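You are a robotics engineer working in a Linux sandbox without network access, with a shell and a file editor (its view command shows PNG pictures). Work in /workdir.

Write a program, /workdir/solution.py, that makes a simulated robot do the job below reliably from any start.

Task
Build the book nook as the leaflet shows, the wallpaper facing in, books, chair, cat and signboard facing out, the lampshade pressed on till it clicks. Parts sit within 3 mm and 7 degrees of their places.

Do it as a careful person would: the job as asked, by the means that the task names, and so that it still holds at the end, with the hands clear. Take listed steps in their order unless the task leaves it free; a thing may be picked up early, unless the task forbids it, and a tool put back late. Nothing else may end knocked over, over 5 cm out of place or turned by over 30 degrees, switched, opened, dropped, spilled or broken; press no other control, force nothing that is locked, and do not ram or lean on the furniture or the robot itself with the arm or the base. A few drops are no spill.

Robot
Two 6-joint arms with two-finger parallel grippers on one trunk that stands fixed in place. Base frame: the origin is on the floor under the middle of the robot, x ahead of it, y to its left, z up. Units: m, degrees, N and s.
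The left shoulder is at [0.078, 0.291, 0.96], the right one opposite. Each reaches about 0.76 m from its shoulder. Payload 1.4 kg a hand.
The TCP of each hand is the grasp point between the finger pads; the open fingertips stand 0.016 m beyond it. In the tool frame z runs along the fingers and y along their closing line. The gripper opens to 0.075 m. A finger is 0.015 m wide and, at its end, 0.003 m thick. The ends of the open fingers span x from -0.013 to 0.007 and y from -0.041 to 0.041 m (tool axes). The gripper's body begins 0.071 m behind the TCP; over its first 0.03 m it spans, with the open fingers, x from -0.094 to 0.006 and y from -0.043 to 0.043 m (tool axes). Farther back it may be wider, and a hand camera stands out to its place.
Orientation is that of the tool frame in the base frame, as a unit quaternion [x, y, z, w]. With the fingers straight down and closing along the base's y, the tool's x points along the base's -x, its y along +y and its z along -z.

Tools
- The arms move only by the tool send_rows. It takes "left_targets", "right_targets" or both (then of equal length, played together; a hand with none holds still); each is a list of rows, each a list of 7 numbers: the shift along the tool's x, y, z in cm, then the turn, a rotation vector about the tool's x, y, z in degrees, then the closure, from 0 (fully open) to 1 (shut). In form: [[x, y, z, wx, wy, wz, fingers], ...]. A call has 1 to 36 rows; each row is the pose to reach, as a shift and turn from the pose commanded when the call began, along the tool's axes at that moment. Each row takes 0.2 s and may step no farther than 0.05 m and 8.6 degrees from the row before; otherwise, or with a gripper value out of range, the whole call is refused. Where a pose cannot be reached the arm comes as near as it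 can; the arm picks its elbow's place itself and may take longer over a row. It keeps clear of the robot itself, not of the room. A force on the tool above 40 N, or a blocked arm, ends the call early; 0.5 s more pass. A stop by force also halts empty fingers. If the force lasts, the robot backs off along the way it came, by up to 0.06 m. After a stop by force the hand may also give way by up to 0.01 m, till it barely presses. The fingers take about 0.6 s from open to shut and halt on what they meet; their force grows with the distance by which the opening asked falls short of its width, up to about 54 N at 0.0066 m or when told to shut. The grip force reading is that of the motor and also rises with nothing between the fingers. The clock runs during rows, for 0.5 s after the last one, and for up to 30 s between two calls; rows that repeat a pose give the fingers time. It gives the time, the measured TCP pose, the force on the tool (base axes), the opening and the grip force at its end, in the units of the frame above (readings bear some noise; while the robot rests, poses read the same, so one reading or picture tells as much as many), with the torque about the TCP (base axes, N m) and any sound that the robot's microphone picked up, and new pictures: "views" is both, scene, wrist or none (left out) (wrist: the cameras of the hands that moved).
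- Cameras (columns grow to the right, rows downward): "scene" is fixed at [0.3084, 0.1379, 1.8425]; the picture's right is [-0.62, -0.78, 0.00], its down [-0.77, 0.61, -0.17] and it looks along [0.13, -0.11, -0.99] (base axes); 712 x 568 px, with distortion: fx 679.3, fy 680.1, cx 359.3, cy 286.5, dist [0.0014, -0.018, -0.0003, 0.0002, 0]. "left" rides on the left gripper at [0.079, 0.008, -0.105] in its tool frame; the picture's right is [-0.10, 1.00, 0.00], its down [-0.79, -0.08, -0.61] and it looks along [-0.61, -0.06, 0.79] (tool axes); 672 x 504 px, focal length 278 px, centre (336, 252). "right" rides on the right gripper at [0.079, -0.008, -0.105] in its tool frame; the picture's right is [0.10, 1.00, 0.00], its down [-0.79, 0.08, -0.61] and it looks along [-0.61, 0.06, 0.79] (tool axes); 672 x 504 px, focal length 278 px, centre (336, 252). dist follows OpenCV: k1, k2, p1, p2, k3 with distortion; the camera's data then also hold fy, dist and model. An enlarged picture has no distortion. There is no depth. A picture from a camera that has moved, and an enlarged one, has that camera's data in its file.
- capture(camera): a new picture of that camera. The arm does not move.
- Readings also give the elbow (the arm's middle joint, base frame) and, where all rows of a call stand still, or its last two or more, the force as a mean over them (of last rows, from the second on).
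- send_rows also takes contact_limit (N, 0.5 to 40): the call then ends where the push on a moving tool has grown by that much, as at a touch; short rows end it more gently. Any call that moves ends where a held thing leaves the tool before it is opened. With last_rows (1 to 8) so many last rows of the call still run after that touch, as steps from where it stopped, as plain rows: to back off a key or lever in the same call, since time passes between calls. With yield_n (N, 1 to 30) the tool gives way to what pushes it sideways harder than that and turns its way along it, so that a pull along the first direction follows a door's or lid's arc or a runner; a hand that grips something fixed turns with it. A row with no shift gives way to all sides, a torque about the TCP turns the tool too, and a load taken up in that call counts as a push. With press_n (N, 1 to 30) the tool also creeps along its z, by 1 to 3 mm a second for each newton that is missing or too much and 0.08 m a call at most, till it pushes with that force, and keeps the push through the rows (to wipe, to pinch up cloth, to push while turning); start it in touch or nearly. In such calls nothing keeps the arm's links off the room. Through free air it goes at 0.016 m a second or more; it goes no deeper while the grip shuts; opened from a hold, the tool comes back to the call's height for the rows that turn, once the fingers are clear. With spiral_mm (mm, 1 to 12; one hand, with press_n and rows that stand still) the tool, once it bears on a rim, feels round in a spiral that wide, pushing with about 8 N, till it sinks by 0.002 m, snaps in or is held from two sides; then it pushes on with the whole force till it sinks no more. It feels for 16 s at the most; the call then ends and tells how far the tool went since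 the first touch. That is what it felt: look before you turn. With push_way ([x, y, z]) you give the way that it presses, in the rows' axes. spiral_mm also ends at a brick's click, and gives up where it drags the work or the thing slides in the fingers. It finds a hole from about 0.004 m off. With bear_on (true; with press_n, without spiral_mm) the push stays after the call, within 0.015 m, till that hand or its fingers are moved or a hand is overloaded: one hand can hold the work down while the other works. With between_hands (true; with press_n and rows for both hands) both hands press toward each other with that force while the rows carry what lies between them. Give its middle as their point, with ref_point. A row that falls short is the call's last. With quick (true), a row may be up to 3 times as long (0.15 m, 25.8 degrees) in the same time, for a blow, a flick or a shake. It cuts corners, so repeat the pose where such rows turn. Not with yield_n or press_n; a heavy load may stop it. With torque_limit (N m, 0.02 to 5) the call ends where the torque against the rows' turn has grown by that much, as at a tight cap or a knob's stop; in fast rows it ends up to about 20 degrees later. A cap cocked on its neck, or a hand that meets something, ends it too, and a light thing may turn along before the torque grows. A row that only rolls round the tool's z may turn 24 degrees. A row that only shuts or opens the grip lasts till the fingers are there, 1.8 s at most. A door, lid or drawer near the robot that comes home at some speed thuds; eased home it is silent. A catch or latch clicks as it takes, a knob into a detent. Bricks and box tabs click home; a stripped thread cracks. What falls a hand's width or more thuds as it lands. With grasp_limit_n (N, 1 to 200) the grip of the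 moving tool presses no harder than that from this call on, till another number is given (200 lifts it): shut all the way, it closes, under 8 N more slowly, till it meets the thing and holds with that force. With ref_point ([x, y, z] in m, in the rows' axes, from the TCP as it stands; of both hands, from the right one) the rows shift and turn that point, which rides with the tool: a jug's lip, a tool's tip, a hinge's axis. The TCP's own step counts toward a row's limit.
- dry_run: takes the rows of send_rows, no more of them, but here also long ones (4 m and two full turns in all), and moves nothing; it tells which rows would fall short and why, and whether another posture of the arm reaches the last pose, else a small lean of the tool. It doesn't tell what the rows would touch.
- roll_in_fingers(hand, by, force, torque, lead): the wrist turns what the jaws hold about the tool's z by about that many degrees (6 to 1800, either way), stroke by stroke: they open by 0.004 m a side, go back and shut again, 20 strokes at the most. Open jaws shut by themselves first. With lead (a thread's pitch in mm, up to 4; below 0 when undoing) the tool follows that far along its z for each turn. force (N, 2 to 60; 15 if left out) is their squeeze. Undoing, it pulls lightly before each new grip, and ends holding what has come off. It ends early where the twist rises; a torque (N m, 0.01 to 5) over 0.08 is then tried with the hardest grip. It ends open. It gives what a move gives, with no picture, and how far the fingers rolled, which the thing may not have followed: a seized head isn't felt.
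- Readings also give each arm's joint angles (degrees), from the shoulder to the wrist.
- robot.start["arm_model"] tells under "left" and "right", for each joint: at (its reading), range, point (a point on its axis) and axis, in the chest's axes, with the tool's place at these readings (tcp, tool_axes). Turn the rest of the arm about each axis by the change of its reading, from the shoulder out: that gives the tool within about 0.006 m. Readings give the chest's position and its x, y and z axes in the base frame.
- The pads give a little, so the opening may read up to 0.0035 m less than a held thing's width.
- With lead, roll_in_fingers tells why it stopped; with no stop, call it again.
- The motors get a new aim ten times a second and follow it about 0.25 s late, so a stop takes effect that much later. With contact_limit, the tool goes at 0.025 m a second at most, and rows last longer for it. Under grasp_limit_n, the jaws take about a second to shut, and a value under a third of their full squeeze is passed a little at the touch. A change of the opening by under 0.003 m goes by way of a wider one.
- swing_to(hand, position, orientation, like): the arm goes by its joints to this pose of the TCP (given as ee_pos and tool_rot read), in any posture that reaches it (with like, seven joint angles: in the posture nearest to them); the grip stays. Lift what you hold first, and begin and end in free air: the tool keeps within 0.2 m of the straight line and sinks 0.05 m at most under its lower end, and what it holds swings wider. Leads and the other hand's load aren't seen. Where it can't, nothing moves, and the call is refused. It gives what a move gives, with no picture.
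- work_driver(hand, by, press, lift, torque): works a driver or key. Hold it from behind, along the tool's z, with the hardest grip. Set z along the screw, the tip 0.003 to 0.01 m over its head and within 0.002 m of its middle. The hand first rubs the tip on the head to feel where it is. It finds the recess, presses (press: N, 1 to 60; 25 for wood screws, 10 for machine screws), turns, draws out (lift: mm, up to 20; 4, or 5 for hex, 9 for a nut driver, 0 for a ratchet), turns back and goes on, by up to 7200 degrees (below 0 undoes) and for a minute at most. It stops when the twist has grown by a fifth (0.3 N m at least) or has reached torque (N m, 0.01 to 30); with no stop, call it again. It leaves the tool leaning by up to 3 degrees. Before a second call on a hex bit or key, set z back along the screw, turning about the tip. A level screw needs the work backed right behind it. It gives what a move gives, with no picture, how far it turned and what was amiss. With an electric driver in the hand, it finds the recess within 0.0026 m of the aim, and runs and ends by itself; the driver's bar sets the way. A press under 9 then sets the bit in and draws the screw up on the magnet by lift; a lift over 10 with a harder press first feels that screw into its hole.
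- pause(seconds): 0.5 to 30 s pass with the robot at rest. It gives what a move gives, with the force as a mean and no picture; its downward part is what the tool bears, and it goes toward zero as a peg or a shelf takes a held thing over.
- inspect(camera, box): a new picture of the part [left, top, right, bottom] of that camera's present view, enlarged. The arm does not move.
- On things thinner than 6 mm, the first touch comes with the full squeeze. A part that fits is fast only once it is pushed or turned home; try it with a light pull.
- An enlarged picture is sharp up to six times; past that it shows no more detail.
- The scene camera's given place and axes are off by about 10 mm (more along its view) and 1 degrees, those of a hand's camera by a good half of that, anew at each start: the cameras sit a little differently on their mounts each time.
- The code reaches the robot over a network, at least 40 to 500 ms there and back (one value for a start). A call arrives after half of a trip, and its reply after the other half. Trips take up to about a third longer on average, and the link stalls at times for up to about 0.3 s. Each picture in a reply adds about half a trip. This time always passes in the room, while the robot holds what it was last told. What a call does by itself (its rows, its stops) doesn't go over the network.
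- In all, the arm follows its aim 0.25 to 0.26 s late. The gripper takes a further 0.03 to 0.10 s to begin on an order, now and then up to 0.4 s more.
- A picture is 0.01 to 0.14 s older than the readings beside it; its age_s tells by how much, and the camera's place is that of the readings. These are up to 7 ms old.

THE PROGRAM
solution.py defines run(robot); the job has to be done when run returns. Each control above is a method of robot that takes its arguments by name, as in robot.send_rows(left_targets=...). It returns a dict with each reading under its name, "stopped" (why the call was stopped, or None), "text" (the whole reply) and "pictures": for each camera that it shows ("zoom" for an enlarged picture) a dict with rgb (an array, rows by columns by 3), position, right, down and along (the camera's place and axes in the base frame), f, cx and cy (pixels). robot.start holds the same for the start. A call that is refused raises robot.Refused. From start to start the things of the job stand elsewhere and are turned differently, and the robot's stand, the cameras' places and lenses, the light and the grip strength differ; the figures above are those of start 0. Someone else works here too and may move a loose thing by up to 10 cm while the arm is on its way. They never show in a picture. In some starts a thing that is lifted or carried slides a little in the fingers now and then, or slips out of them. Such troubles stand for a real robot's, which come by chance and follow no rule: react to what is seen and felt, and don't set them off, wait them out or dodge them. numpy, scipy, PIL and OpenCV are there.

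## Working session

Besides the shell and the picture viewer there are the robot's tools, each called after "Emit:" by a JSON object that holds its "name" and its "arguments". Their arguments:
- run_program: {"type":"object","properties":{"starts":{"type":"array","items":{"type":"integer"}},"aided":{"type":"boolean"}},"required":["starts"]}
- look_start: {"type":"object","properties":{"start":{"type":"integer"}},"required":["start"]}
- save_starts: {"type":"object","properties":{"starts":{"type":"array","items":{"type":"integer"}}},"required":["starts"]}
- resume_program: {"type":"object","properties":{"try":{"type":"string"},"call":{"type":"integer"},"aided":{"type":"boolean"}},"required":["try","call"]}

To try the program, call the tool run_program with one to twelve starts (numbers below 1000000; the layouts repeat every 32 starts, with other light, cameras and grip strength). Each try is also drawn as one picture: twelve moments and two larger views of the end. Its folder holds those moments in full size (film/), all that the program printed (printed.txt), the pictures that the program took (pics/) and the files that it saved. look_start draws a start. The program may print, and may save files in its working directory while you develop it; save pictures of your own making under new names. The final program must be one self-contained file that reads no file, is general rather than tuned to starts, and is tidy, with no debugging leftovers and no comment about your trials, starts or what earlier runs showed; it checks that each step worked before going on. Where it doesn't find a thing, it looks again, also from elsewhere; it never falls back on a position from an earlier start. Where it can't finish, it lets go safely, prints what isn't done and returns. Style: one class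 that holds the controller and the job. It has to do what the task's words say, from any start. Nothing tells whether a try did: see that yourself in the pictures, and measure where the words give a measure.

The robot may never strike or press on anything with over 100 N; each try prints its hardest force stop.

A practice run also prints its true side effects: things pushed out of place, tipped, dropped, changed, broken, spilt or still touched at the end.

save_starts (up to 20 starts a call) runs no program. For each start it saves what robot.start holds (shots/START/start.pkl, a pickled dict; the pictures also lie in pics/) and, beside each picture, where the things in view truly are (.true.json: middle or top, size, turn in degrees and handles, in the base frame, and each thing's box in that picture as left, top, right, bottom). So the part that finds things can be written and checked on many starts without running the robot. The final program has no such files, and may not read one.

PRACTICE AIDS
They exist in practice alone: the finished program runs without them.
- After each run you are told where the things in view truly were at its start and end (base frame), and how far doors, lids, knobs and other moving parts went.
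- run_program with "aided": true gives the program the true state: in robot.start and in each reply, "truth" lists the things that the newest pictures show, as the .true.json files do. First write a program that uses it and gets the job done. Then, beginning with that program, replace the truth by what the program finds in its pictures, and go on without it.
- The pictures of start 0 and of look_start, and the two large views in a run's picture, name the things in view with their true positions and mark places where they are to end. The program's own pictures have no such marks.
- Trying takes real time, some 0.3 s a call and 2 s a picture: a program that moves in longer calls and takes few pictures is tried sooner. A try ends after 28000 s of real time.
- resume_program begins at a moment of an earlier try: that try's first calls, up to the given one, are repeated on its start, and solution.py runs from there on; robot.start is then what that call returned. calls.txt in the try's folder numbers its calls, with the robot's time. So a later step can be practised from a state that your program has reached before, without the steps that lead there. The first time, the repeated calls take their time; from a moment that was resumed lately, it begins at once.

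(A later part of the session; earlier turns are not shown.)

```bash
cd /workdir && sed -n 440,830p src/job.py
```

```text
        shifts = [apply(one.relative @ inv(one.kind.seat), (*one.kind.seat[:2, 3], part.kind.seat[2, 3])) - one.kind.seat[:3, 3]
                  for one in under if one.seated]
        return self.floor.pose @ shift(*np.mean(shifts or [np.zeros(3)], 0)[:2]) @ part.kind.seat

    def nook(self, part, site):
        """The nook as it will stand at this site when a part's turn comes."""
        return [Body(self.floor.shape, site)] + [Body(one.shape, site @ (one.relative if one.seated else one.kind.seat))
                                                 for one in self.parts[:self.parts.index(part)]]

    def outlook(self, part, site):
        """All that will stand about when a part's turn comes."""
        return self.nook(part, site) + self.bodies([self.floor] + self.parts[:self.parts.index(part) + 1])

    def hold_costs(self, part, at, others, taking=True, reach=True):
        """For each arm and each hold, how hard it is to take the part at this pose or to put it there."""
        kind, tools = part.kind, at @ part.kind.holds
        costs = np.where(kind.square | taking, kind.costs / 2 + (kind.skews + part.mishaps) * taking, np.inf)
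        if reach:
            costs += [reach_costs(arm, at, kind.holds, LIFT if taking else kind.way_in) for arm in self.arms]
        some = np.isfinite(costs).any(0)
        gaps = np.minimum(kind.spans[some] + 2 * (SLACK if taking else SLACK - MM), OPEN)
        costs[:, some] += room_costs(self.arms[0], tools[some], gaps, others, Body(part.shape, at))[0]
        return costs

    def take_cost(self, part):
        return self.hold_costs(part, part.pose, self.bodies([part])).min()

    def transfer(self, part, at, others, skewed=False):
        """The cost, the arm and the hold of the best way to take a part to this pose."""
        kind = part.kind
        costs = self.hold_costs(part, part.pose, others) + np.where(kind.square | skewed, 0, np.inf)
        costs += kind.by_family(self.hold_costs(part, at, others, False))[:, kind.families]
        side, k = np.unravel_index(np.argmin(costs), costs.shape)
        return costs[side, k], self.arms[side], k

    def reach_table(self, kind, places, some, path=LIFT):
        """For each arm, each of these places of a part and some of its holds, the cost of reaching it."""
        costs = np.full((2, len(places), len(kind.holds)), np.inf, np.float32)
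        for first in range(0, len(places), 100):
            batch = slice(first, first + 100)
            costs[:, batch, some] = [reach_costs(arm, places[batch, None], kind.holds[some], path) for arm in self.arms]
        return costs

    def slide_costs(self, handle, goals, others):
        """For each arm, goal and hold, how hard it is to slide a thing there. A skewed hold squares it as the fingers shut."""
        kind = handle.kind
        there = kind.by_family(self.reach_table(kind, goals, kind.square))[..., kind.families]
        return self.hold_costs(handle, handle.pose, others)[:, None] + there

    def lane(self, board, goal):
        """The floor plate or a rack at some places on its way to this pose."""
        return [Body(board.shape, blend(board.pose, goal, share)) for share in np.linspace(0, 1, 6)]

    def in_lane(self, site):
        """The things that are in the way if the floor plate is slid to this site."""
        outlines = [footprint(body) for body in self.lane(self.floor, site)]
        return [thing for thing in self.things.values() if thing is not self.floor and not thing.parent
                for outline in [footprint(thing.body)] if math.dist(outline.mean(0), site[:2, 3]) < 0.45
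                and any(distance_between(outline, one) < margin * MM for one, margin in zip(outlines[1:], (5, 7, 7, 7, 14)))]

    def berths(self, homeward, others):
        """The wall rack's pose and those to which it can be slid among these bodies, or back to its place; and the costs."""
        rack, handle, steps = self.rack, self.things["clock wall"], range(-36, 37, 12)
        if homeward:
            berths = around(self.home, steps, steps, range(-24, 25, 8))
            berths = berths[np.linalg.norm(berths[:, :2, 3] - self.home[:2, 3], axis=1) < 39 * MM]
        else:
            berths = around(rack.pose, range(-120, 61, 20), range(-90, 240, 30), range(-105, 106, 15))
        room = Room([body for body in others if body.name not in [one.name for one in self.with_load(rack)]])
        least = min(4 * MM, room.clearance(rack.pose[None], rack.kind.cloud)[0])
        on_mat = inside(self.mat, corners_at(berths, rack.shape)).min(1) > -10 * MM
        ways = np.array([to_vector(inv(rack.pose) @ berth) for berth in berths[on_mat]]).reshape(-1, 6)
        ways = ways[drag_costs(ways) < np.inf]
        for share in np.linspace(1, 0, 8, endpoint=False):
            ways = ways[room.clearance(rack.pose @ from_vectors(share * ways), rack.kind.cloud) >= least]
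        ways = np.r_[np.zeros((1, 6)), ways]
        berths = rack.pose @ from_vectors(ways)
        whole, partly = (self.slide_costs(handle, rack.pose @ from_vectors(share * ways) @ handle.relative,
                                          [body for body in others if body.name != handle.name]).min((0, 2)) for share in (1, 0.6))
        costs = DETOUR + np.minimum(whole, partly + DETOUR) + drag_costs(ways) + np.linalg.norm(ways * (10, 10, 0, 0, 0, 1.5), axis=1)
        costs[0] = 5 * DETOUR if homeward and is_off(rack.pose, self.home, 44, 26) else 0
        return berths[costs < np.inf], costs[costs < np.inf]

    def wall_costs(self, wall, berths, puts):
        """For each site and each berth of the rack, how hard it is to reach a wall with a hold that will do for its seat."""
        kind = wall.kind
        takes = kind.by_family(self.reach_table(kind, berths @ wall.relative, slice(None)) + kind.costs / 2 + kind.skews)
        return np.minimum([(takes + put[:, None]).min((0, 2)) for put in puts.swapaxes(0, 1)], 10 * DETOUR)

    def handles(self):
        """What the floor plate can be slid by: the pegs that are still free, or the railing."""
        load = self.with_load(self.floor)
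        return [one for one in (self.floor, self.things["railing"]) if one in load and (not load[1:] or self.take_cost(one) < np.inf)]

    def haul(self, board, handles, goal):
        """The cost, the arm and the hold of the best way to slide a board to this pose, and the handle."""
        options = []
        for handle in handles:
            kind, there = handle.kind, goal @ inv(board.pose) @ handle.pose
            room = kind.by_family(self.hold_costs(handle, there, self.bodies(self.with_load(board)), False, False))
            costs = self.slide_costs(handle, there[None], self.bodies([handle]))[:, 0]
            costs += np.minimum(room[:, kind.families] - kind.costs / 2, 5 * DETOUR).clip(0)
            side, k = np.unravel_index(np.argmin(costs), costs.shape)
            options.append((costs[side, k], self.arms[side], k, handle))
        return min(options, key=lambda option: option[0])

    def seat_costs(self, part, sites, urgent):
        """For each arm, site and family of holds, how hard it is to mount a part. For a plate the nook may yet be moved."""
        kind, here = part.kind, self.floor.pose
        reach = 2 * self.reach_table(kind, sites @ kind.seat, kind.coarse, kind.way_in)
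        reach = np.minimum(reach, 3 * DETOUR if part.name in RACKED and not urgent else np.inf)
        return kind.by_family(reach + self.hold_costs(part, here @ kind.seat, self.nook(part, here), False, False)[:, None])

    def choose_site(self):
        """Where to build on, so that each part can be taken to its seat with reach to spare and few things have to be moved."""
        here, todo, handles = self.floor.pose, [part for part in self.parts if not part.seated], self.handles()
        sites = around(upright(0, 0, here[2, 3], yaw_of(here)), range(370, 520, 20), range(-80, 190, 25),
                       (0, -12, 12, -28, 28, -45, 45, -65, 65, -90, 90, -120, 120))
        sites = np.r_[[here], sites[inside(self.mat, corners_at(sites, self.floor.shape)).min(1) > -3 * MM]]
        slides = np.min([self.slide_costs(handle, sites @ inv(here) @ handle.pose, self.bodies([handle])).min((0, 2))
                         for handle in handles], 0, initial=2 * DETOUR)
        totals = 5 + slides + [np.linalg.norm(to_vector(inv(here) @ site) * (10, 10, 0, 0, 0, 2)) for site in sites]
        totals[0], puts = 0, {part: np.maximum(*[self.seat_costs(part, shift(x * MM) @ sites, part is todo[0]) for x in (0, 10)])
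                              for part in todo}
        small, walls = (self.with_load(self.things[rack])[1:] for rack in ("small rack", "wall rack"))
        movable, batches = self.with_load(self.floor) + self.with_load(self.rack), [some for some in (walls[:-1], walls[-1:]) if some]

        takings = {part: self.hold_costs(part, part.pose, self.bodies([part] + movable)) for part in todo if part not in walls}

        def estimate(part):
            takes = np.minimum(part.kind.by_family(takings[part]), np.inf if part.parent else DETOUR)
            return np.minimum((takes[:, None] + puts[part]).min((0, 2)), 10 * DETOUR)

        def among_all(parts, k):
            """How much more these parts cost among all things. A loose part can be moved first, if it can be taken now."""
            gone, more = self.in_lane(sites[k]) + [self.floor], 0
            for part in parts:
                others = self.nook(part, sites[k]) + self.bodies(gone + self.parts[:self.parts.index(part) + 1])
                takes = self.hold_costs(part, part.pose, others) if part.parent or part is todo[0] else takings[part]
                if not part.parent:
                    takes = np.minimum(takes, DETOUR + (part is todo[0] and self.take_cost(part)))
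                costs = takes + self.hold_costs(part, sites[k] @ part.kind.seat, others, False)
                more += max(min(costs.min(), 10 * DETOUR) - rough[part][k], 0)
            return more

        rough = {part: estimate(part) for part in takings}
        loose = [part for part in takings if not part.parent and (part.name in SIDED or part is todo[0])]
        for batch in batches:
            berths, costs = self.berths(walls[-1] in batch, self.bodies([self.floor] + self.parts[:self.parts.index(walls[0])]))
            rough[batch[0]] = (costs + sum(self.wall_costs(wall, berths, puts[wall]) for wall in batch)).min(1)
        return sites[cheapest(
            totals + sum(rough.values()),
            lambda k: sum(0.7 * DETOUR if thing in self.parts else np.inf for thing in self.in_lane(sites[k]) if k),
            functools.partial(among_all, small), functools.partial(among_all, loose),
            lambda k: max(self.haul(self.floor, handles, sites[k])[0] - slides[k] - DETOUR, 0) if k and self.with_load(self.floor)[1:] else 0,
            lambda k: sum(max(self.choose_berth(wall, sites[k], 2, wall is todo[0])[0] - rough[wall][k], 0) for wall, *_ in batches))]

    def choose_berth(self, first, site, tries=8, urgent=False):
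        """The cost and the pose to slide the wall rack to, so that this part can be had, and the walls that come next."""
        *walls, clock = self.with_load(self.rack)[1:]
        walls, inverse = [clock] if first is clock else walls, inv(self.rack.pose)
        berths, costs = self.berths(first is clock, self.outlook(first, site) + [first.body] if first in walls else self.bodies())
        puts = {wall: self.seat_costs(wall, site[None], urgent and wall is first) for wall in walls}

        def exact(part, k):
            motions = {one.name: berths[k] @ inverse for one in self.with_load(self.rack)}
            *others, body = [Body(body.shape, motions.get(body.name, np.eye(4)) @ body.pose)
                             for body in (self.outlook(part, site) if part in walls else self.bodies([part])) + [part.body]]
            takes = self.hold_costs(part, body.pose, others) + np.where(part.kind.square | bool(k or part is not clock), 0, np.inf)
            return min((part.kind.by_family(takes)[:, None] + puts.get(part, 0)).min(), 10 * DETOUR if part is first else 5 * DETOUR)

        rough = costs + (first in walls) * sum(self.wall_costs(wall, berths, puts[wall])[0] for wall in walls)
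        order, tried = list(np.argsort(rough)), []
        while order and len(tried) < tries:
            k = order[0]
            tried.append((costs[k] + sum(exact(part, k) for part in (walls if first in walls else [first])), berths[k]))
            order = [i for i in order[1:] if rough[i] < min(cost for cost, _ in tried)
                     and (not i * k or is_off(berths[i], berths[k], *((45, 25) if first in walls else (15, 10))))]
        return min(tried, key=lambda entry: entry[0])

    def spots(self, part):
        """Free places on the table for a part, with a cost for those that are far, tight or before a far part."""
        kind, yaws = part.kind, np.arange(0, 360 / part.kind.symmetry, 30) if part.kind.symmetry else [0]
        spots = np.array([upright(x, y, TABLE_Z - kind.shape.low[2], yaw * RAD) for x in np.arange(0.28, 0.64, 0.03)
                          for y in np.arange(-0.5, 0.72, 0.03) for yaw in yaws])
        spots = spots[inside(self.mat, corners_at(spots, kind.shape)).min(1) > 12 * MM]
        kept_free = [body for board, goal in ((self.floor, self.site), (self.rack, self.home), (self.rack, self.berth))
                     if board.known for body in self.lane(board, goal)]
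        free = Room(self.bodies([part]) + kept_free).clearance(spots, kind.cloud * (1, 1, 0))
        spots, free = spots[free > 17 * MM], free[free > 17 * MM]
        costs = 2 * np.linalg.norm(spots[:, :3, 3] - part.pose[:3, 3], axis=1) + 40 * (MARGINS[-1] - free)
        costs += 20 * np.maximum(0.22 - np.linalg.norm(spots[:, :2, 3] - self.site[:2, 3], axis=1), 0) * (part.name in SIDED)
        for one, arm in itertools.product(self.parts, self.arms):
            if one is not part and not one.parent and one.known and 0.56 < math.dist(one.pose[:2, 3], arm.base[:2]) < 0.72:
                out = unit(one.pose[:2, 3] - arm.base[:2])
                along, across = ((one.pose[:2, 3] - spots[:, :2, 3]) @ np.c_[out, out[::-1] * (1, -1)]).T
                costs += 3 * ((along > 0) & (along < 0.19) & (np.abs(across) < 0.06 + kind.shape.high[0]))
        return spots, costs

    def choose_spot(self, part):
        """The cost and the pose of a spot to which a part can be taken now, and from there to its seat later."""
        kind, (spots, extra) = part.kind, self.spots(part)
        now, later = self.bodies([part]), self.outlook(part, self.site)
        takes = kind.by_family(self.hold_costs(part, part.pose, now))
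        puts = kind.by_family(self.hold_costs(part, self.site @ kind.seat, later, False))

        def total(first, second):
            return (takes[:, None] + first).min((0, 2)) + (puts[:, None] + second).min((0, 2))

        table = kind.by_family(self.reach_table(kind, spots, kind.coarse) + kind.costs / 2)
        rough, best = total(table, table) + extra, (np.inf, None)
        for _ in range(60 * bool(len(spots))):
            k = np.argmin(rough)
            if rough[k] + 1 >= best[0]:
                break
            first, second = (kind.by_family(self.hold_costs(part, spots[k], others, False))[:, None] for others in (now, later))
            cost = total(first, second)[0] + extra[k]
            alike = (np.linalg.norm(spots[:, :2, 3] - spots[k, :2, 3], axis=1) < 0.05) & (spots[:, :2, 0] @ spots[k, :2, 0] > 0.8)
            rough += alike * min(cost - rough[k], 4) / 2
            best, rough[k] = min(best, (cost, spots[k]), key=lambda entry: entry[0]), np.inf
        return best

    def easiest(self, arm, places, extra=0.0):
        """The number of the place at which the held part, as it lies in the hand, is easiest to put."""
        tools = places @ inv(arm.load.relative)
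        costs = reach_costs(arm, places, inv(arm.load.relative)) + extra
        some = np.argsort(costs)[:60]
        gaps = np.full(len(some), round(arm.gap + 2 * SLACK - MM, 3))
        return some[np.argmin(costs[some] + np.minimum(room_costs(arm, tools[some], gaps, self.bodies([arm.load]))[0], 20))]

    # ------------------------------------------------------------ moving

    def hand_cloud(self, arm, gap):
        cloud = [finger_cloud(round(gap, 3)), palm_cloud(round(gap, 3))]
        if arm.load:
            cloud.append(apply(arm.load.relative, arm.load.kind.cloud))
        return np.concatenate(cloud)

    def push(self, arm, thing, stations, point=(0, 0, 0), step=0.003, **manner):
        """Takes a held thing through poses, each with a force at a point of the thing."""
        stations = [(at @ inv(thing.relative), force) for at, force in stations]
        self.press(arm, stations, apply(thing.relative, point), step, **manner)

    def travel(self, arm, target, gap=None):
        """Takes the hand and its load to a pose in free air; the other arm makes room, unless it holds something."""
        self.park(*[other for other in self.free_arms() if other is not arm])
        self.move(arm, state_of(target, arm), gap)

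    def way(self, arm, goal, gap):
        cloud = self.hand_cloud(arm, max(gap or 0, arm.gap))
        return find_way(arm, Room(self.obstacles(arm), TABLE_Z), cloud, state_of(arm.pose, arm), goal)

    def move(self, arm, goal, gap=None):
        if arm.adrift:
            self.swing(arm, arm.forward(arm.angles + arm.lag))
        way = self.way(arm, goal, gap)
        if way is None:
            raise Trouble(f"there is no free way for the {arm.side} hand")
        self.follow(arm, way, None if gap is None else 1 - gap / OPEN)

    def park(self, *arms):
        for arm in arms:
            if not arm.parked:
                self.move(arm, arm.rest)

    # ------------------------------------------------------------ handling

    def glance(self, arm, thing, *wider):
        """Finds a thing anew from close by, and first the rack or floor plate on which it stands."""
        view = self.picture(arm, self.outline(arm, thing), 90 if thing.parent else 40)
        if thing.parent:
            self.see(arm, view, thing.parent, *wider)
        return self.see(arm, view, thing, *([PLAY] if thing.parent else wider))

    def sight(self, arm, thing):
        if not self.glance(arm, thing, spread(5, 0, 0, 4 * bool((thing.parent or thing).kind.symmetry))):
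            raise Trouble(f"the {thing.name} is not where it was", thing.parent or thing)

    def see_held(self, arm, view, part):
        """Finds a part in the fingers, which give a little and in which it may have slid. A wall shows edge-on."""
        turning = bool(part.kind.symmetry)
        if part.name.endswith("wall"):
            part.loosen(part.in_grip(0.05, 0.15, 0.05, 0.25, 0.08, 0.25))
            near, far = part.in_grip(0.1, 0.6, 0.1, 1.2, 0.1, 1.2), part.in_grip(1.5, 0.1, 1.5, 0.1, 3, 0.1)
        else:
            part.loosen(spread(0.1, 0.1, 0.2, 0.1 * turning))
            far = np.c_[part.in_grip(0.8, 0.4, 0.8, 2, 6, 2), spread(0, 0, 0, 3 * turning)]
            near = np.c_[far, spread(0, 2.5, 0, 0)]
        return self.see(arm, view, part, near, np.c_[far, spread(0, 6, 0, 0)])

    def look(self, arm, part):
        """Finds the part in the hand, the board under it and what it is to stand on, all in one view."""
        view = self.picture(arm, self.outline(arm, part), 90)
        board = self.things[RACKED[part.name][0]] if self.leaving else self.floor
        if not self.see(arm, view, board, spread(4, 0, 0, 2), spread(20, 0, 0, 6)):
            raise Trouble(f"the {board.name} is not where it was", board)
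        for name in part.kind.on:
            if not name.endswith("wall"):
                self.see(arm, view, self.things[name], PLAY)
        return self.see_held(arm, view, part)

    def watch(self, part):
        """Has the other hand find out from before or behind how a part lies in the fingers."""
        other = self.face(part)
        if other:
            view = self.picture(other, self.outline(other, part, self.floor), 25)
            self.see(other, view, self.floor, spread(4, 0, 0, 2))
            part.loosen(part.in_grip(1.5, 0.2, 1.5, 0.3, 2, 0.3))
            self.see(other, view, part, part.in_grip(6, 0.5, 6, 1, 12, 1), enough=0.5)
            self.park(other)

    def rise(self, tool, thing):
        """How far the hand must go up from a pose in which it holds a thing for the fingers to clear it."""
        return max(apply(thing.pose, thing.shape.corners)[:, 2].max() - apply(tool, FINGER_END)[:, 2].min(), 0) + 13 * MM

    def take(self, arm, thing, k):
        """Grips a thing with one of its holds."""
        kind, grip, hold, side = thing.kind, thing.kind.grips[k], thing.kind.holds[k], self.arms.index(arm)
        planned, narrow = thing.pose @ hold, min(kind.spans[k] + 2 * SLACK, OPEN)
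        free = room_costs(arm, planned[None], np.array([narrow]), self.bodies([thing]))[1][0]
        thing.mishaps[side, k] += 1
        self.travel(arm, shift(z=self.rise(planned, thing)) @ planned, min(narrow + np.clip(free - 4 * MM, 0, 8 * MM), OPEN))
        self.sight(arm, thing)
        if math.dist(planned[:3, 3], (thing.pose @ hold)[:3, 3]) > 8 * MM:
            raise Trouble(f"the {thing.name} has moved")
        self.go(arm, thing.pose @ hold)
        self.glance(arm, thing)
        if math.dist(arm.pose[:3, 3], (thing.pose @ hold)[:3, 3]) > 2 * MM:
            self.go(arm, thing.pose @ hold)
        if thing is self.floor:
            self.press(arm, [(thing.pose @ hold, 2)], TIP, 0.003)
        self.set_gap(arm, 0)
        if not max(grip.width - 5 * MM, 1.5 * MM) < arm.gap < max(grip.width, kind.spans[k]) + 4 * MM:
            self.set_gap(arm, narrow)
            self.go(arm, shift(z=self.rise(arm.pose, thing)) @ arm.pose)
            raise Trouble(f"the fingers missed the {thing.name}")
        arm.load, arm.held_gap, thing.seated = thing, min(arm.gap, grip.width), False
        thing.hand_over(arm)
        self.square_up(arm, thing, grip)

    def square_up(self, arm, thing, grip):
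        """Allows for the fingers having centred and turned a thing. A skewed hand may have turned it only partly."""
        axis = np.cross(thing.relative[:3, :3] @ turn(2, grip.heading * RAD)[:3, 1], (0, 1, 0))
        point, before = apply(thing.relative, grip.point), thing.local
        thing.loosen(thing.in_grip(0.4 + abs(grip.skew) / 12, 0.8, 0.4, 0.9, 0.5 if thing.name in RACKED else 1.1,
                                   0.9 + abs(grip.skew) / 17))
        options = [shift(point[0], 0, point[2]) @ from_vector(np.r_[0, 0, 0, share * math.asin(np.linalg.norm(axis)) * unit(axis)])
                   @ shift(*-point) @ before for share in np.linspace(1, 0, 1 + abs(grip.skew) // 6)]
        view, supports = self.picture(arm, self.outline(arm, thing), 60) if grip.skew else None, []
        for thing.local in options:
            supports.append(view and self.fit(arm, view, thing).support)
        thing.local = options[np.argmax(supports)]

    def lift(self, arm, part):
        self.go(arm, shift(z=24 * MM) @ arm.pose)
        self.see_held(arm, self.picture(arm, self.outline(arm, part), 20), part)

    def let_go(self, arm, parent):
        """Opens the hand without a jolt and takes it up and clear."""
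        thing, arm.load = arm.load, None
        thing.hand_over(parent)
        self.set_gap(arm, arm.gap + 2 * SLACK)
        self.go(arm, shift(z=self.rise(arm.pose, thing)) @ arm.pose)

    def set_down(self, arm, spots, costs):
        """Stands the held part on the table, at the best of these spots."""
        part = arm.load
        spots = (spots[:, None] @ part.kind.turns).reshape(-1, 4, 4)
        spot = spots[self.easiest(arm, spots, np.repeat(costs, len(part.kind.turns)))]
        self.travel(arm, shift(z=20 * MM) @ spot @ inv(part.relative))
        self.see_held(arm, self.picture(arm, self.outline(arm, part), 20), part)
        self.push(arm, part, [(spot, 0), (spot, 1.5)], step=0.005)
        self.relax(arm)
        self.let_go(arm, None)
        part.settle()
        self.sight(arm, part)

    def hindrance(self, part):
        """A loose part that had better be moved before this one is taken, if there is one."""
        near = [one for one in self.parts if one is not part and not one.parent
                and math.dist(one.pose[:3, 3], part.pose[:3, 3]) < 0.25]
        fixed = self.bodies([part] + near)
        costs = self.hold_costs(part, part.pose, fixed)
        some = np.isfinite(costs)
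        extras = np.array([self.hold_costs(part, part.pose, fixed + [one.body])[some] - costs[some] for one in near])
        if extras.size:
            extras = extras[:, np.argmin(costs[some] + np.minimum(extras, 4).sum(0))]
            options = [(self.take_cost(one), k) for k, one in enumerate(near) if extras[k] > 4]
            return near[min(options)[1]] if options else None

    def bring_out(self, part, limit=np.inf, waiting=()):
```

```bash
cd /workdir && sed -n 830,1194p src/job.py
```

```text
    def bring_out(self, part, limit=np.inf, waiting=()):
        """Takes a part to a handy spot if that costs less than this, or else a part that hinders it; tells whether it did."""
        other = self.take_cost(part) > DETOUR and self.hindrance(part)
        if other and other not in waiting and self.bring_out(other, waiting=[*waiting, part]):
            return True
        cost, spot = self.choose_spot(part)
        if cost < limit:
            self.stow(part, spot)
        return cost < limit

    def stow(self, part, spot):
        _, arm, k = self.transfer(part, spot, self.bodies([part]), skewed=True)
        self.take(arm, part, k)
        self.lift(arm, part)
        angles = np.array([0, -13, 13, -26, 26])
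        self.set_down(arm, around(spot, [0], [0], angles), np.abs(angles) / 13)
        part.mishaps[:] = 0

    def slide(self, board, handles, goal):
        """Slides the floor plate or a rack toward a pose, as far as one grip goes, by a handle that stands on it."""
        for goal in [blend(board.pose, goal, share) for share in (1, 0.8, 0.6, 0.4)]:
            cost, arm, k, handle = self.haul(board, handles, goal)
            if cost < np.inf:
                break
        self.slides, place, seated = self.slides + 1, handle.relative, handle.seated
        if cost == np.inf:
            raise Trouble(f"the {board.name} is out of reach")
        self.take(arm, handle, k)
        if handle is not board:
            board.put(arm, handle.relative @ inv(place), spread(2, 1, 1, 1))
        try:
            self.drag(arm, board, goal)
        finally:
            board.hand_over(None)
            if handle is not board:
                handle.put(board, place, spread(0.4, 0.2, 1, 0.3))
            board.settle()
            self.let_go(arm, None if handle is board else board)
        handle.mishaps[:] = 0
        self.sight(arm, board)
        if seated:
            self.approve(arm, handle)

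    def drag(self, arm, board, goal):
        """Draws a held board to a pose in stages, as long as its handle stays upright."""
        start, way = board.pose, to_vector(inv(board.pose) @ goal)
        stages = math.ceil(max(np.linalg.norm(way[:3]) / 0.045, abs(way[5]) / (18 * RAD), 1))
        for stage in range(1, stages + 3):
            target = blend(start, goal, min(stage / stages, 1))
            pull = 1.2 * unit(np.r_[target[:3, 3] - board.pose[:3, 3], 0.06 * yaw_of(inv(board.pose) @ target)])[:3]
            self.push(arm, board, [(board.pose, 1), (target, pull - UP)], step=0.006)
            self.relax(arm)
            board.loosen(spread(2, 1, 1.5, 2))
            view = self.picture(arm, self.outline(arm, board, arm.load))
            if not all(self.see(arm, view, thing, spread(15, 0, 4, 8)) for thing in dict.fromkeys((board, arm.load))):
                return
            if not is_off(board.pose, goal, 5, 3) or tilt_of(arm.load.pose) > 5 * RAD:
                return

    # ------------------------------------------------------------ mounting

    def above(self, arm, place, height):
        """The held part's pose at a height on its way down to a place."""
        return arm.descent(place @ inv(arm.load.relative), place[:3, 3])(height) @ place

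    def line_up(self, arm, part, place, height):
        """Brings the held part to a height above a place, coming down anew until it is close enough."""
        for attempt in range(3):
            if attempt:
                self.go(arm, self.above(arm, place(), height + 12 * MM) @ inv(part.relative))
            self.go(arm, self.above(arm, place(), height) @ inv(part.relative), 0.007)
            self.look(arm, part)
            miss = part.pose[:3, 3] - place()[:3, 3]
            if np.linalg.norm(miss[:2]) < 1.8 * MM and miss[2] > height - 3 * MM:
                return

    def onto_pegs(self, arm, part, seat):
        """Lowers a part over its pegs."""
        self.line_up(arm, part, seat, (PEG + 5) * MM)
        self.push(arm, part, [(self.above(arm, seat(), (PEG + 1.5) * MM), 0), (seat(), 0), (seat(), 3)])

    def into_slots(self, arm, part, seat):
        """Sets a plate down aslant just short of its slots, draws it across ever harder till it drops in, and rights it."""
        side, foot = part.kind.outward, (0, 0, -TAB * MM)

        def at(*where):
            return seat() @ slanted(side, *where)

        def push(*stations, **manner):
            self.push(arm, part, stations, foot, 1.2 * MM, **manner)
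            return apply(inv(seat()) @ part.pose, foot) * (1, side, 1) - foot

        self.line_up(arm, part, lambda: at(-2, TAB, 6), 5 * MM)
        push((self.above(arm, at(-2, TAB, 6), 1.5 * MM), 0), (at(-2, 8, 6), 1))
        across = side * seat()[:3, 1]
        for pull, swing in zip((0.7, 1.4, 2.1, 2.8, 3.5), itertools.cycle((2, -2))):
            if push((at(2, 8, 6, swing), pull * across - 1.5 * UP), yielding=across, onward=True)[1] > 6 * MM:
                return
            if push((at(2, 6, 6, -swing), 0.5 * across - 2.5 * UP), onward=True)[2] < 6.3 * MM:
                push((at(2, 1, 0, 1), 2), (at(0, 0, -0.5), 4), (at(0, 0, 0), 4), onward=True)
                return

    def onto_tabs(self, arm, part, seat):
        """Draws the low end of a slanting beam inward over one wall's tab, and then the other end over the other's.

        Outward the walls tip along with the beam. The one that leans more comes first, and is righted on the way.
        """
        wall = max(map(self.things.get, part.kind.on), key=lambda wall: wall.leaning)
        side, out = np.sign(apply(inv(seat()), wall.pose[:3, 3])[0]), max(wall.leaning, 0) / MM

        def at(inward, height, slant):
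            tab = apply(inv(seat()) @ wall.pose, (0, -wall.leaning, WALL * MM))[0]
            return seat() @ shift(tab - side * inward * MM, 0, height * MM) @ turn(1, side * slant * RAD) @ shift(-side * 75 * MM)

        self.line_up(arm, part, lambda: at(-out - 3, 8, 4), 5 * MM)
        self.push(arm, part, [(at(-out - 3, 5, 4), 1), (at(5, 4, 4), 1.5), (at(3, 2, 3), 1.5)], (side * 75 * MM, 0, 0), 1.2 * MM)
        for _ in range(3):
            self.push(arm, part, [(at(3, 2, 3.5), 0.5), (at(3, 2, 1), 1.5), (at(-6, 2, 0), 2), (at(2, 0, 0), 3), (at(0, 0, 0), 4)],
                      (-side * 25 * MM, 0, 0), 0.8 * MM)
            first, second = apply(inv(seat()) @ part.pose, [(side * 75 * MM, 0, 0), (-side * 75 * MM, 0, 0)])[:, 2]
            if first > 6 * MM or second < 4 * MM:
                return

    def click(self, arm):
        """Presses the lampshade harder and harder till it clicks, and tells whether it has."""
        seat = self.shade.pose
        if not self.clicked:
            with contextlib.suppress(Halt):
                for force in (8, 12, 16, 20):
                    self.push(arm, self.shade, [(seat, force)])
                    if self.clicked:
                        break
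            self.relax(arm)
        return self.clicked

    def short_of(self, arm, part, seat):
        """How far the held part is from a seat: above it, or beside it as the hand's camera sees it."""
        miss, sight = part.pose[:3, 3] - seat[:3, 3], unit(part.pose[:3, 3] - arm.camera[:3, 3])
        return max(miss[2], 0.85 * np.linalg.norm(np.cross(miss, sight)))

    def insert(self, arm, part, seat):
        """Works the held part into a seat, trying again a little aside; tells whether it has gone in."""
        beam = part.name.endswith("beam")
        turned = part.kind.turns[self.easiest(arm, seat() @ part.kind.turns)]
        way = self.into_slots if part.name in RACKED else self.onto_tabs if beam else self.onto_pegs
        before = shift(y=13 * MM * part.name.endswith("wall")) @ turned
        self.travel(arm, self.above(arm, seat() @ before, part.kind.depth + 17 * MM) @ inv(part.relative))
        seen = self.look(arm, part)
        for attempt, offset in enumerate((0, 0, 0, 1.5, -1.5, 0, 3, -3)):
            if (attempt in (2, 5) or not attempt and not seen) and not self.leaving:
                self.watch(part)
            aside = shift(*offset * MM * unit(arm.pose[:3, int(beam)] * (1, 1, 0)))
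            way(arm, part, lambda: aside @ seat() @ turned)
            self.relax(arm)
            self.floor.loosen(spread(0.4, 0, 0, 0.2))
            for wall in self.wobbly(self.floor):
                wall.put(self.floor, wall.kind.seat @ turn(0, -wall.leaning / (WALL * MM)), PLAY)
            self.look(arm, part)
            proud = 2.4 * MM * (part is self.shade and not self.clicked)
            if self.short_of(arm, part, seat()) < 0.3 * part.kind.depth + 0.2 * MM * attempt + proud:
                if part is not self.shade or self.click(arm):
                    return True
            self.go(arm, shift(z=16 * MM) @ arm.pose)
        self.go(arm, self.above(arm, seat() @ before, part.kind.depth + 17 * MM) @ inv(part.relative))
        return False

    def stands(self, part):
        """Whether a part can stand on the table by itself: no plate can, nor the shade once the lamp hangs on it."""
        return part.name not in RACKED and not (part is self.shade and self.clicked)

    def mount(self, arm, part):
        """Sets the held part into its seat and lets go of it. If it will not go in, it is put down to be taken anew."""
        if not self.insert(arm, part, lambda: self.seat(part)):
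            if self.stands(part):
                self.unsure |= {part.name} & set(SIDED)
                self.put_aside(arm)
            raise Trouble(f"the {part.name} does not go into its seat")
        self.let_go(arm, self.floor)
        self.approve(arm, part)

    def put_back(self, arm):
        """Returns a held plate, which cannot stand on the table, to its slots in the rack."""
        if arm.load and arm.load.name in RACKED:
            name, x, y = RACKED[arm.load.name]
            rack, self.leaving = self.things[name], True
            if not (rack.known and self.insert(arm, arm.load, lambda: rack.pose @ shift(x * MM, y * MM))):
                raise Trouble(f"the {arm.load.name} does not go into its rack")
            self.let_go(arm, rack)

    def put_aside(self, arm):
        if arm.load:
            spots, costs = self.spots(arm.load)
            lamp = arm.load.kind.seat[2, 3] if arm.load is self.shade and self.clicked else 0
            self.set_down(arm, shift(z=lamp) @ spots, costs)

    def right(self, wall):
        """Pushes the top of the leaning window wall upright with one finger; the other passes before the back beam."""
        kind, gap = wall.kind, 0.06
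        tools = self.seat(wall) @ shift(y=(PLY / 2 + 1.2) * MM - gap / 2, z=4 * MM) @ kind.holds
        back = shift(*self.seat(wall)[:3, 1] * (wall.leaning + 4 * MM))
        costs = room_costs(self.arms[0], back @ tools, np.full(len(tools), gap), self.bodies([wall]))[0]
        costs = costs + kind.costs + [reach_costs(arm, back, tools) for arm in self.arms]
        side, k = np.unravel_index(np.argmin(costs), costs.shape)
        self.rightings += 1
        if costs[side, k] < np.inf:
            arm, hold = self.arms[side], inv(self.seat(wall)) @ tools[k]
            self.travel(arm, shift(z=self.rise(tools[k], wall) + 9 * MM) @ back @ tools[k], gap)
            self.sight(arm, wall)
            for place in (back, np.eye(4), back, shift(z=self.rise(tools[k], wall) + 9 * MM) @ back):
                self.go(arm, place @ self.seat(wall) @ hold, 0.004)
            wall.loosen(PLAY)
            self.sight(arm, wall)

    def approve(self, arm, part):
        """Checks that a part has stayed in its seat, if need be in a second view from elsewhere."""
        free = bool(part.kind.symmetry)
        turned = min(part.kind.turns, key=lambda T: abs(yaw_of(inv(part.pose) @ self.seat(part) @ T)))
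        for again in (False, True):
            part.put(self.floor, inv(self.floor.pose) @ self.seat(part) @ turned, spread(0.5, 0.15, 0.5, 0.8 * free + 0.05))
            arm = again and self.face(part) or arm
            view = self.picture(arm, self.outline(arm, part), 90)
            self.see(arm, view, self.floor, spread(4, 0, 0, 2))
            seen = self.see(arm, view, part, spread(3, 3, 5, 5 * free), enough=0.5)
            miss = to_vector(inv(self.floor.pose @ part.kind.seat @ turned) @ part.pose)
            part.seated = seen and np.linalg.norm(miss[:3]) < 2.5 * MM and np.linalg.norm(miss[3:5 + free]) < 5 * RAD
            if part.seated:
                for wall in [self.things[name] for name in part.kind.on if name.endswith("wall")]:
                    wall.put(self.floor, wall.kind.seat, spread(0.2, 0.1, 0.1, 0.1))
                self.troubles = 0
                return
        raise Trouble(f"the {part.name} is not in its seat", None if seen else part)

    # ------------------------------------------------------------ the order of work

    def prepare(self):
        """One step toward having the floor plate in easy reach."""
        if self.site is None:
            self.home = self.rack.pose if self.home is None else self.home
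            self.site = self.choose_site()
            self.berth = self.choose_berth(self.with_load(self.rack)[1], self.site)[1] if self.with_load(self.rack)[1:] else self.home
        self.ready = not is_off(self.floor.pose, self.site, 12, 6) or self.slides >= MOST_SLIDES
        if self.ready:
            return
        options = [(*self.choose_spot(thing), thing) for thing in self.in_lane(self.site) if thing in self.parts]
        cost, spot, part = min(options, key=lambda option: option[0], default=(0, None, None))
        if not part:
            self.slide(self.floor, self.handles(), self.site)
            self.site = None
        elif cost < np.inf:
            self.stow(part, spot)
        elif not self.bring_out(part):
            raise Trouble("there is no room for the floor plate")

    def provide(self, part, urgent):
        """Moves a loose part or what hinders it, if it would be hard to mount when its turn comes; tells whether it did."""
        later = self.outlook(part, self.site)
        cost = self.transfer(part, self.site @ part.kind.seat, later)[0]
        if cost < DETOUR + 2:
            return False
        take_now, take_later = self.take_cost(part), self.hold_costs(part, part.pose, later).min()
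        if not urgent and take_later < min(take_now + 1.5, DETOUR):
            return False
        return self.bring_out(part, cost - 3) or take_later > DETOUR and self.shift_rack(part)

    def shift_rack(self, part):
        """Slides the wall rack if that makes this part easier to have, and tells whether it did."""
        if self.slides >= MOST_SLIDES or not self.with_load(self.rack)[1:]:
            return False
        berth = self.choose_berth(part, self.site, 8 if part.parent else 60)[1]
        if not is_off(self.rack.pose, berth, 8, 5):
            return False
        self.slide(self.rack, [self.things["clock wall"]], berth)
        return True

    def shift_nook(self):
        """Plans to slide the half-built nook if that makes the next parts easier to mount, and tells whether it does."""
        if self.handles() and self.slides < MOST_SLIDES:
            self.site = self.choose_site()
            self.ready = not is_off(self.floor.pose, self.site, 12, 6)
        return not self.ready

    def askew(self):
        wall = self.things["window wall"]
        return wall.seated and wall.leaning > 3.5 * MM and self.rightings < MOST_RIGHTINGS

    def step(self):
        """Does the next thing that has to be done."""
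        part = next((part for part in self.parts if not part.seated), None)
        for one in [self.floor] + self.parts:
            if not one.known:
                raise Trouble(f"the {one.name} cannot be found")
        for arm in self.arms:
            if arm.load:
                keep_on = arm.load is part and self.ready and (self.troubles % 3 or not self.stands(part))
                return self.mount(arm, part) if keep_on else self.put_aside(arm)
        if self.askew():
            return self.right(self.things["window wall"])
        if self.unsure:
            return self.examine(self.things[min(self.unsure)])
        if not self.ready:
            return self.prepare()
        self.site = self.floor.pose
        if any(self.provide(one, one is part) for one in self.parts if not one.parent):
            return None
        cost, arm, k = self.transfer(part, self.seat(part), self.bodies([part]))
        astray = part.name == "clock wall" and is_off(self.rack.pose, self.home, 44, 26)
        if part.parent is self.rack and (astray or cost > DETOUR) and self.shift_rack(part):
            return None
        if cost > 2 * DETOUR and self.shift_nook():
            return None
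        if cost == np.inf:
            raise Trouble(f"the {part.name} is out of reach")
        self.take(arm, part, k)
        self.lift(arm, part)
        self.mount(arm, part)

    def recover(self):
        """Backs off after a trouble and finds out how things stand."""
        for thing in self.lost:
            if thing.known:
                thing.hand_over(None)
        for arm in self.arms:
            arm.load = None if arm.load in self.lost else arm.load
            if not arm.parked:
                self.go(arm, shift(z=20 * MM) @ arm.pose)
        self.review()

    def work(self):
        """Goes on step by step till all parts sit, or till troubles keep coming with no headway."""
        troubled = False
        for _ in range(MOST_STEPS):
            if self.troubles > MOST_TROUBLES or all(part.seated for part in self.parts) and not self.askew():
                return
            try:
                if troubled:
                    self.recover()
                troubled = False
                self.step()
            except self.setbacks as trouble:
                print("Trouble:", trouble)
                self.troubles, troubled = self.troubles + 1, True
                self.lost |= {getattr(trouble, "lost", None)} - {None}

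    def finish(self):
        """Sets down what a hand still holds, takes both hands clear and tells how far the job has got."""
        for arm, action in itertools.product(self.arms, (self.put_back, self.put_aside, self.park)):
            arm.load = None if arm.load in self.lost else arm.load
            try:
                action(arm)
            except self.setbacks as trouble:
                print("Trouble:", trouble)
        left = [part.name for part in self.parts if not part.seated]
        print(f"Not done: {', '.join(left)}." if left else "The book nook is built.")

    def build(self):
        try:
            self.get_to_know()
            self.work()
        except self.setbacks as trouble:
            print("Trouble:", trouble)
        self.finish()


def run(robot):
    BookNook(robot).build()
```

```bash
cd /workdir && cat src/eyes.py src/belief.py
```

```text
# ---------------------------------------------------------------- looking

def in_line(eye, targets, bodies):
    """The bodies that may stand before or right behind the targets, seen from the eye."""
    def cone(body):
        to = apply(body.pose, (body.shape.low + body.shape.high) / 2) - eye
        radius, distance = np.linalg.norm(body.shape.high - body.shape.low) / 2, np.linalg.norm(to)
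        return to / distance, math.asin(radius / distance) if radius < distance else math.pi

    cones = [cone(target) for target in targets]
    return [body for body in bodies for other, wide in [cone(body)]
            if any(math.acos(np.clip(way @ other, -1, 1)) < width + wide + 0.02 for way, width in cones)]


def blur_of(view, bodies, covariance):
    """By how many pixels bodies may stand off their expected place, with this uncertainty of the first."""
    root, frame = np.linalg.cholesky(covariance), bodies[0].pose
    corners = np.concatenate([apply(inv(frame) @ body.pose, body.shape.corners) for body in bodies])
    pixels = view.project(apply(frame, corners))
    seen = view.inside(pixels, -150) | ~view.inside(pixels, -150).any()
    shifts = [view.project(apply(frame @ from_vector(0.1 * v), corners)) - pixels for v in root.T]
    return float(np.median(10 * np.sqrt(np.square(shifts).sum((0, 2)))[seen]))


def with_model_error(fit, eye, body, size_error):
    """A fit's evidence and pull, weakened by what the drawn shape may differ from the real one."""
    size = np.linalg.norm(body.shape.high - body.shape.low) / 2
    sight = apply(inv(body.pose), eye)
    error = np.diag(np.r_[np.full(3, 0.1 * MM), np.full(3, 0.12 * MM / size)] ** 2)
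    error[:3, :3] += np.outer(sight, sight) * (size_error / size) ** 2
    weaken = np.linalg.inv(np.eye(6) + fit.evidence @ error)
    return weaken @ fit.evidence, weaken @ (fit.evidence + fit.prior) @ fit.vector


def mat_balance(rgb):
    """What has to be added to a picture's log colours to give the mat its own colour."""
    level, balance = logs(rgb[::3, ::3]).reshape(-1, 3), np.zeros(3)
    for width in (0.15, 0.1, 0.06):
        mat = (np.abs(chroma(level + balance) - chroma(logs(MAT))) < width).all(1) & (level.mean(1) > 4)
        if mat.mean() > 0.02:
            balance = logs(MAT) - np.median(level[mat], 0)
    return balance


def likeness(level, paint, width=0.1, sheens=(0, 20, 50)):
    """How well log colours agree with a paint, lit or shaded, with or without a sheen: from 0 to 1."""
    red, green, blue = np.moveaxis(level, -1, 0)
    bright = (red + green + blue) / 3
    variance = width ** 2 + (3.5 * np.exp(-bright)) ** 2
    misses = [((red - green - r + g) ** 2 + (blue - green - b + g) ** 2) / variance
              + (np.maximum(np.abs(bright - (r + g + b) / 3 + 0.2) - 0.55, 0) / 0.25) ** 2
              for r, g, b in [logs(np.add(paint, sheen)) for sheen in sheens]]
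    return np.exp(-0.5 * np.min(misses, 0))


class Colours:
    """Judges by the colours in a view whether bodies stand at a place. What known bodies cover says nothing."""

    def __init__(self, view, known):
        self.view, self.level = view, logs(view.smooth) + view.balance
        self.mat = likeness(self.level, MAT, 0.055, (0,))
        covered = np.zeros(self.mat.shape, np.uint8)
        for points in [apply(body.pose, solid.points) for body in known for solid in body.shape.solids]:
            if ((points - view.eye) @ view.pose[:3, 2]).max() > 0.02:
                outline = cv2.convexHull(np.int32(np.clip(view.project(points), -2e4, 2e4) + 0.5))
                cv2.fillConvexPoly(covered, outline, 1)
                cv2.polylines(covered, [outline], True, 1, 2)
        self.open = np.pad(1 - covered[1:-1, 1:-1], 1).astype(np.float32)
        self.maps = {}

    def agreement(self, paint):
        """A map that is high where the view has this paint; a paint of -1 is the mat, and of 0 any other."""
        if paint not in self.maps:
            like = likeness(self.level, paint) if paint[0] > 0 else 0.6
            self.maps[paint] = (self.open * (self.mat if paint[0] < 0 else (1 - self.mat) * like)).ravel()
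        return self.maps[paint]

    def cells(self, points, motions):
        """The numbers of the pixels that show each point after each motion."""
        view = self.view
        rows = np.float32((inv(view.pose) @ motions)[:, :3].transpose(1, 0, 2)).reshape(-1, 4)
        *sides, depth = rows.dot(np.float32(np.c_[points, np.ones(len(points))].T)).reshape(3, len(motions), -1)
        column, row = (np.clip(side / np.maximum(depth, 1e-3) * f + centre + 0.5, 0, size - 1).astype(np.int32)
                       for side, f, centre, size in zip(sides, view.f.tolist(), view.centre.tolist(), view.size.tolist()))
        return row * int(view.size[0]) + column

    def template(self, bodies, count):
        """Points on the bodies as the view would show them, with their paints, and on a rim of mat around them."""
        points = np.concatenate([apply(body.pose, body.shape.points) for body in bodies])
        rim = 3 * MM + 0.04 * np.ptp(points, axis=0).max()
        pixels = self.view.project(np.concatenate([points + rim * way for way in np.r_[np.eye(3), -np.eye(3)]]))
        pixels = np.clip(pixels, -self.view.size, 2 * self.view.size)
        area = max(cv2.contourArea(cv2.convexHull(np.float32(pixels))), 1)
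        ticks = [np.arange(a, b + 1, math.sqrt(area / (4 * count))) for a, b in zip(pixels.min(0), pixels.max(0))]
        rays = self.view.rays(np.stack(np.meshgrid(*ticks), -1).reshape(-1, 2))
        depth, paints, _ = cast(self.view.eye, rays, bodies)
        grown = cast(self.view.eye, rays, bodies, -rim)[0]
        inner, random = np.isfinite(depth), np.random.default_rng(0)
        paints, depth = np.where(inner[:, None], np.nan_to_num(paints), -1), np.where(inner, depth, grown)
        some = np.concatenate([random.permutation(np.flatnonzero(k))[:count] for k in (inner, np.isfinite(grown) & ~inner)])
        return self.view.eye + rays[some] * depth[some, None], paints[some]

    def scores(self, bodies, motions=np.eye(4)[None], count=130):
        """For each motion of the bodies: how well the view agrees with them, and the share of them in sight."""
        points, paints = self.template(bodies, count)
        cells, inner = self.cells(points, motions), paints[:, 0] >= 0
        agreed, seen = np.zeros(cells.shape, np.float32), self.open.ravel()[cells]
        for paint in np.unique(paints, axis=0):
            same = (paints == paint).all(1)
            agreed[:, same] = self.agreement(tuple(paint))[cells[:, same]]
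        body, rim = (agreed[:, k].sum(1) / (0.85 * seen[:, k].sum(1) + 0.15 * k.sum() + 1e-6) for k in (inner, ~inner))
        return body * (0.35 + 0.65 * rim), seen[:, inner].sum(1) / max(inner.sum(), 1)

    def align(self, bodies, at, covariance, tries=400, rounds=5):
        """The score and the pose, near this one, at which the view agrees best with bodies given around the origin."""
        random, mean, root = np.random.default_rng(0), np.zeros(6), np.linalg.cholesky(covariance)
        weigh = np.linalg.inv(root).T
        for _ in range(rounds):
            there, vectors = at @ from_vector(mean), mean + random.normal(size=(tries, 6)) @ root.T
            scores = self.scores([Body(body.shape, there @ body.pose) for body in bodies],
                                 at @ from_vectors(vectors) @ inv(there), 150)[0]
            best = np.argsort(0.002 * np.square(vectors @ weigh).sum(1) - scores)[:tries // 16]
            mean, root = vectors[best].mean(0), np.linalg.cholesky(np.cov(vectors[best].T) + 0.2 * root @ root.T)
        return scores[best].mean(), at @ from_vector(mean)

    def search(self, bodies, symmetry, mat_outline):
        """The likeliest poses on the table, best first, for bodies that are given around the origin."""
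        points = np.concatenate([apply(body.pose, body.shape.points) for body in bodies])
        size, z = np.ptp(points, axis=0)[:2], TABLE_Z - points[:, 2].min()
        pitch = 1.5 * MM + 0.05 * size.min()
        places = np.stack(np.meshgrid(np.arange(0.2, 0.85, pitch), np.arange(-0.65, 0.8, pitch), z), -1).reshape(-1, 3)
        places = places[self.view.inside(self.view.project(places)) & (inside(mat_outline, places) > 4 * MM + 0.2 * size.min())]
        if not len(places):
            return []
        core = [(x, y, points[:, 2].mean()) for x, y in itertools.product(np.linspace(-0.24, 0.24, 4) * size.min(), repeat=2)]
        filled = (self.open * (1 - self.mat)).ravel()[self.cells(core, from_vectors(places))].mean(1)
        places, rough, fine = places[filled >= min(0.3, filled.max())], [], []
        middle, step = places.mean(0), 15 * RAD if size.max() < 0.1 else 10 * RAD
        for yaw in np.arange(0, 2 * math.pi / symmetry - 1e-6, step) if symmetry else [0]:
            there = [Body(body.shape, upright(*middle, yaw) @ body.pose) for body in bodies]
            scores = self.scores(there, from_vectors(places - middle), 150)[0]
            rough += [(scores[k], places[k], yaw) for k in np.argsort(-scores)[:100]]
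        deviations = spread(1.5 * pitch / MM, 0.01, 0.01, 12 if symmetry else 0.01)
        while rough and len(fine) < 4:
            _, place, yaw = max(rough, key=lambda entry: entry[0])
            fine.append(self.align(bodies, upright(*place, yaw), np.diag(deviations ** 2)))
            rough = [entry for entry in rough if math.dist(entry[1], place) > 0.7 * size.min()]
        return sorted(fine, key=lambda entry: -entry[0])


def outline_of_mat(view):
    """Corners of the mat, as far as the view shows it."""
    mat = np.uint8(likeness(logs(view.smooth) + view.balance, MAT, 0.06, (0,)) > 0.4)
    _, labels, stats, _ = cv2.connectedComponentsWithStats(cv2.morphologyEx(mat, cv2.MORPH_OPEN, np.ones((5, 5))))
    areas = stats[1:, cv2.CC_STAT_AREA]
    pixels = np.argwhere(np.isin(labels, 1 + np.flatnonzero(areas > 0.08 * areas.max())))[:, ::-1]
    return view.on_level(cv2.convexHull(np.float32(pixels))[:, 0], TABLE_Z)[:, :2]


def bounds(outline):
    return rectangle(*(outline.min(0) + outline.max(0)) / 2, *np.ptp(outline, axis=0))


def inside(outline, points):
    """How far points lie inside a convex outline, seen from above."""
    planes = ConvexHull(outline).equations
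    return -(points[..., :2] @ planes[:, :2].T + planes[:, 2]).max(-1)


def books_in_front(view, shelf):
    """Whether the books are at a shelf's -y, judged by the long side that the view shows."""
    side = np.sign(apply(inv(shelf), view.eye)[1])
    points = np.stack(np.meshgrid(np.linspace(-22, 22, 60), side * 9.95, np.linspace(10, 22, 7)), -1)[0] * MM
    level = logs(view.sample(view.project(apply(shelf, points))))
    pattern = np.median(np.abs(level[3:] - level[:-3]).mean((0, 2)))
    return (pattern > 0.1) == (side < 0)


# ---------------------------------------------------------------- what is known of the places

def slight(T):
    """Shift and rotation vector of a pose that is nearly none."""
    return np.array([*T[:3, 3], (T[2, 1] - T[1, 2]) / 2, (T[0, 2] - T[2, 0]) / 2, (T[1, 0] - T[0, 1]) / 2])


def spread(level, height, tilt, yaw):
    """Six deviations from millimetres and degrees."""
    return np.array([level * MM, level * MM, height * MM, tilt * RAD, tilt * RAD, yaw * RAD])


def as_root(deviations):
    """The root of a covariance, from itself or from six independent deviations."""
    return np.diag(deviations) if np.ndim(deviations) == 1 else deviations


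class Belief:
    """One Kalman filter over the errors of the arms, the cameras and the things' poses, in named blocks."""

    def __init__(self):
        self.blocks, self.mean, self.covariance = {}, np.zeros(0), np.zeros((0, 0))

    def __getitem__(self, key):
        return self.mean[self.blocks[key]]

    def reset(self, key, deviations):
        if key not in self.blocks:
            self.blocks[key] = slice(len(self.mean), len(self.mean) + len(deviations))
            self.mean = np.pad(self.mean, (0, len(deviations)))
            self.covariance = np.pad(self.covariance, (0, len(deviations)))
        self.fade(key, np.zeros(len(deviations)), deviations)

    def fade(self, key, kept, deviations):
        """Keeps these shares of a block's values and adds new errors of these sizes."""
        block, root = self.blocks[key], as_root(deviations)
        self.mean[block] *= kept
        self.covariance[block] *= np.reshape(kept, (-1, 1))
        self.covariance[:, block] *= kept
        self.covariance[block, block] += root @ root.T

    def linear(self, function, keys):
        """A pose that depends on these blocks, and its derivative in its own frame."""
        T = function()
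        back, slope = inv(T), np.zeros((6, len(self.mean)))
        for key in set(keys):
            for i in range(self.blocks[key].start, self.blocks[key].stop):
                self.mean[i] += 1e-5
                slope[:, i] = slight(back @ function()) / 1e-5
                self.mean[i] -= 1e-5
        return T, slope

    def variance(self, slope):
        return slope @ self.covariance @ slope.T

    def replace(self, key, slope):
        """Makes a block the error of a pose with this derivative."""
        block, cross, own = self.blocks[key], slope @ self.covariance, self.variance(slope)
        self.mean[block] = 0
        self.covariance[block], self.covariance[:, block] = cross, cross.T
        self.covariance[block, block] = own

    def learn(self, slope, information, pull):
        """Takes in a measurement, given as its information matrix and that matrix times its value."""
        cross = self.covariance @ slope.T
        gain = cross @ np.linalg.inv(np.eye(len(slope)) + information @ slope @ cross)
        self.mean += gain @ pull
        self.covariance -= gain @ information @ cross.T
        self.covariance = (self.covariance + self.covariance.T) / 2


class Thing:
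    """A thing of the kit where it is believed to be: on the table, on another thing or in a hand."""

    def __init__(self, kind, belief):
        self.kind, self.name, self.shape, self.belief = kind, kind.name, kind.shape, belief
        self.parent, self.local, self.seated = None, None, False
        self.mishaps = np.zeros((2, len(kind.holds)))
        belief.reset(self.name, np.ones(6))

    @property
    def known(self):
        return self.local is not None and getattr(self.parent, "known", True)

    @property
    def keys(self):
        return [self.name] + (self.parent.keys if self.parent else [])

    @property
    def relative(self):
        return self.local @ from_vector(self.belief[self.name])

    @property
    def pose(self):
        return self.parent.pose @ self.relative if self.parent else self.relative

    @property
    def body(self):
        return Body(self.shape, self.pose, self.name)

    @property
    def leaning(self):
        """How far a wall's top stands behind its foot."""
        return -WALL * MM * self.relative[2, 1]

    def put(self, parent, local, deviations):
        """Starts afresh from a pose in the parent's frame."""
        self.parent, self.local = parent, local
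        self.belief.reset(self.name, deviations)

    def hand_over(self, parent):
        """Changes the parent, and keeps the pose and all that is known of it."""
        local, slope = self.belief.linear(lambda: inv(parent.pose) @ self.pose if parent else self.pose,
                                          self.keys + (parent.keys if parent else []))
        self.parent, self.local = parent, local
        self.belief.replace(self.name, slope)

    def loosen(self, deviations):
        self.belief.fade(self.name, np.ones(6), deviations)

    def in_grip(self, *deviations):
        """How millimetres along and degrees about the tool's axes, at the finger pads, move the held thing."""
        pad = inv(self.relative) @ shift(*PAD)
        axes = np.block([[pad[:3, :3], np.cross(pad[:3, 3], pad[:3, :3].T).T], [np.zeros((3, 3)), pad[:3, :3]]])
        return axes * deviations * np.repeat((MM, RAD), 3)

    def settle(self):
        """Takes the thing to stand on the table, under the place where it is."""
        at = self.pose
        self.put(None, upright(*at[:2, 3], TABLE_Z - self.shape.low[2], yaw_of(at)),
                 spread(2, 0.3, 0.05, 2 if self.kind.symmetry else 0.05))
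```

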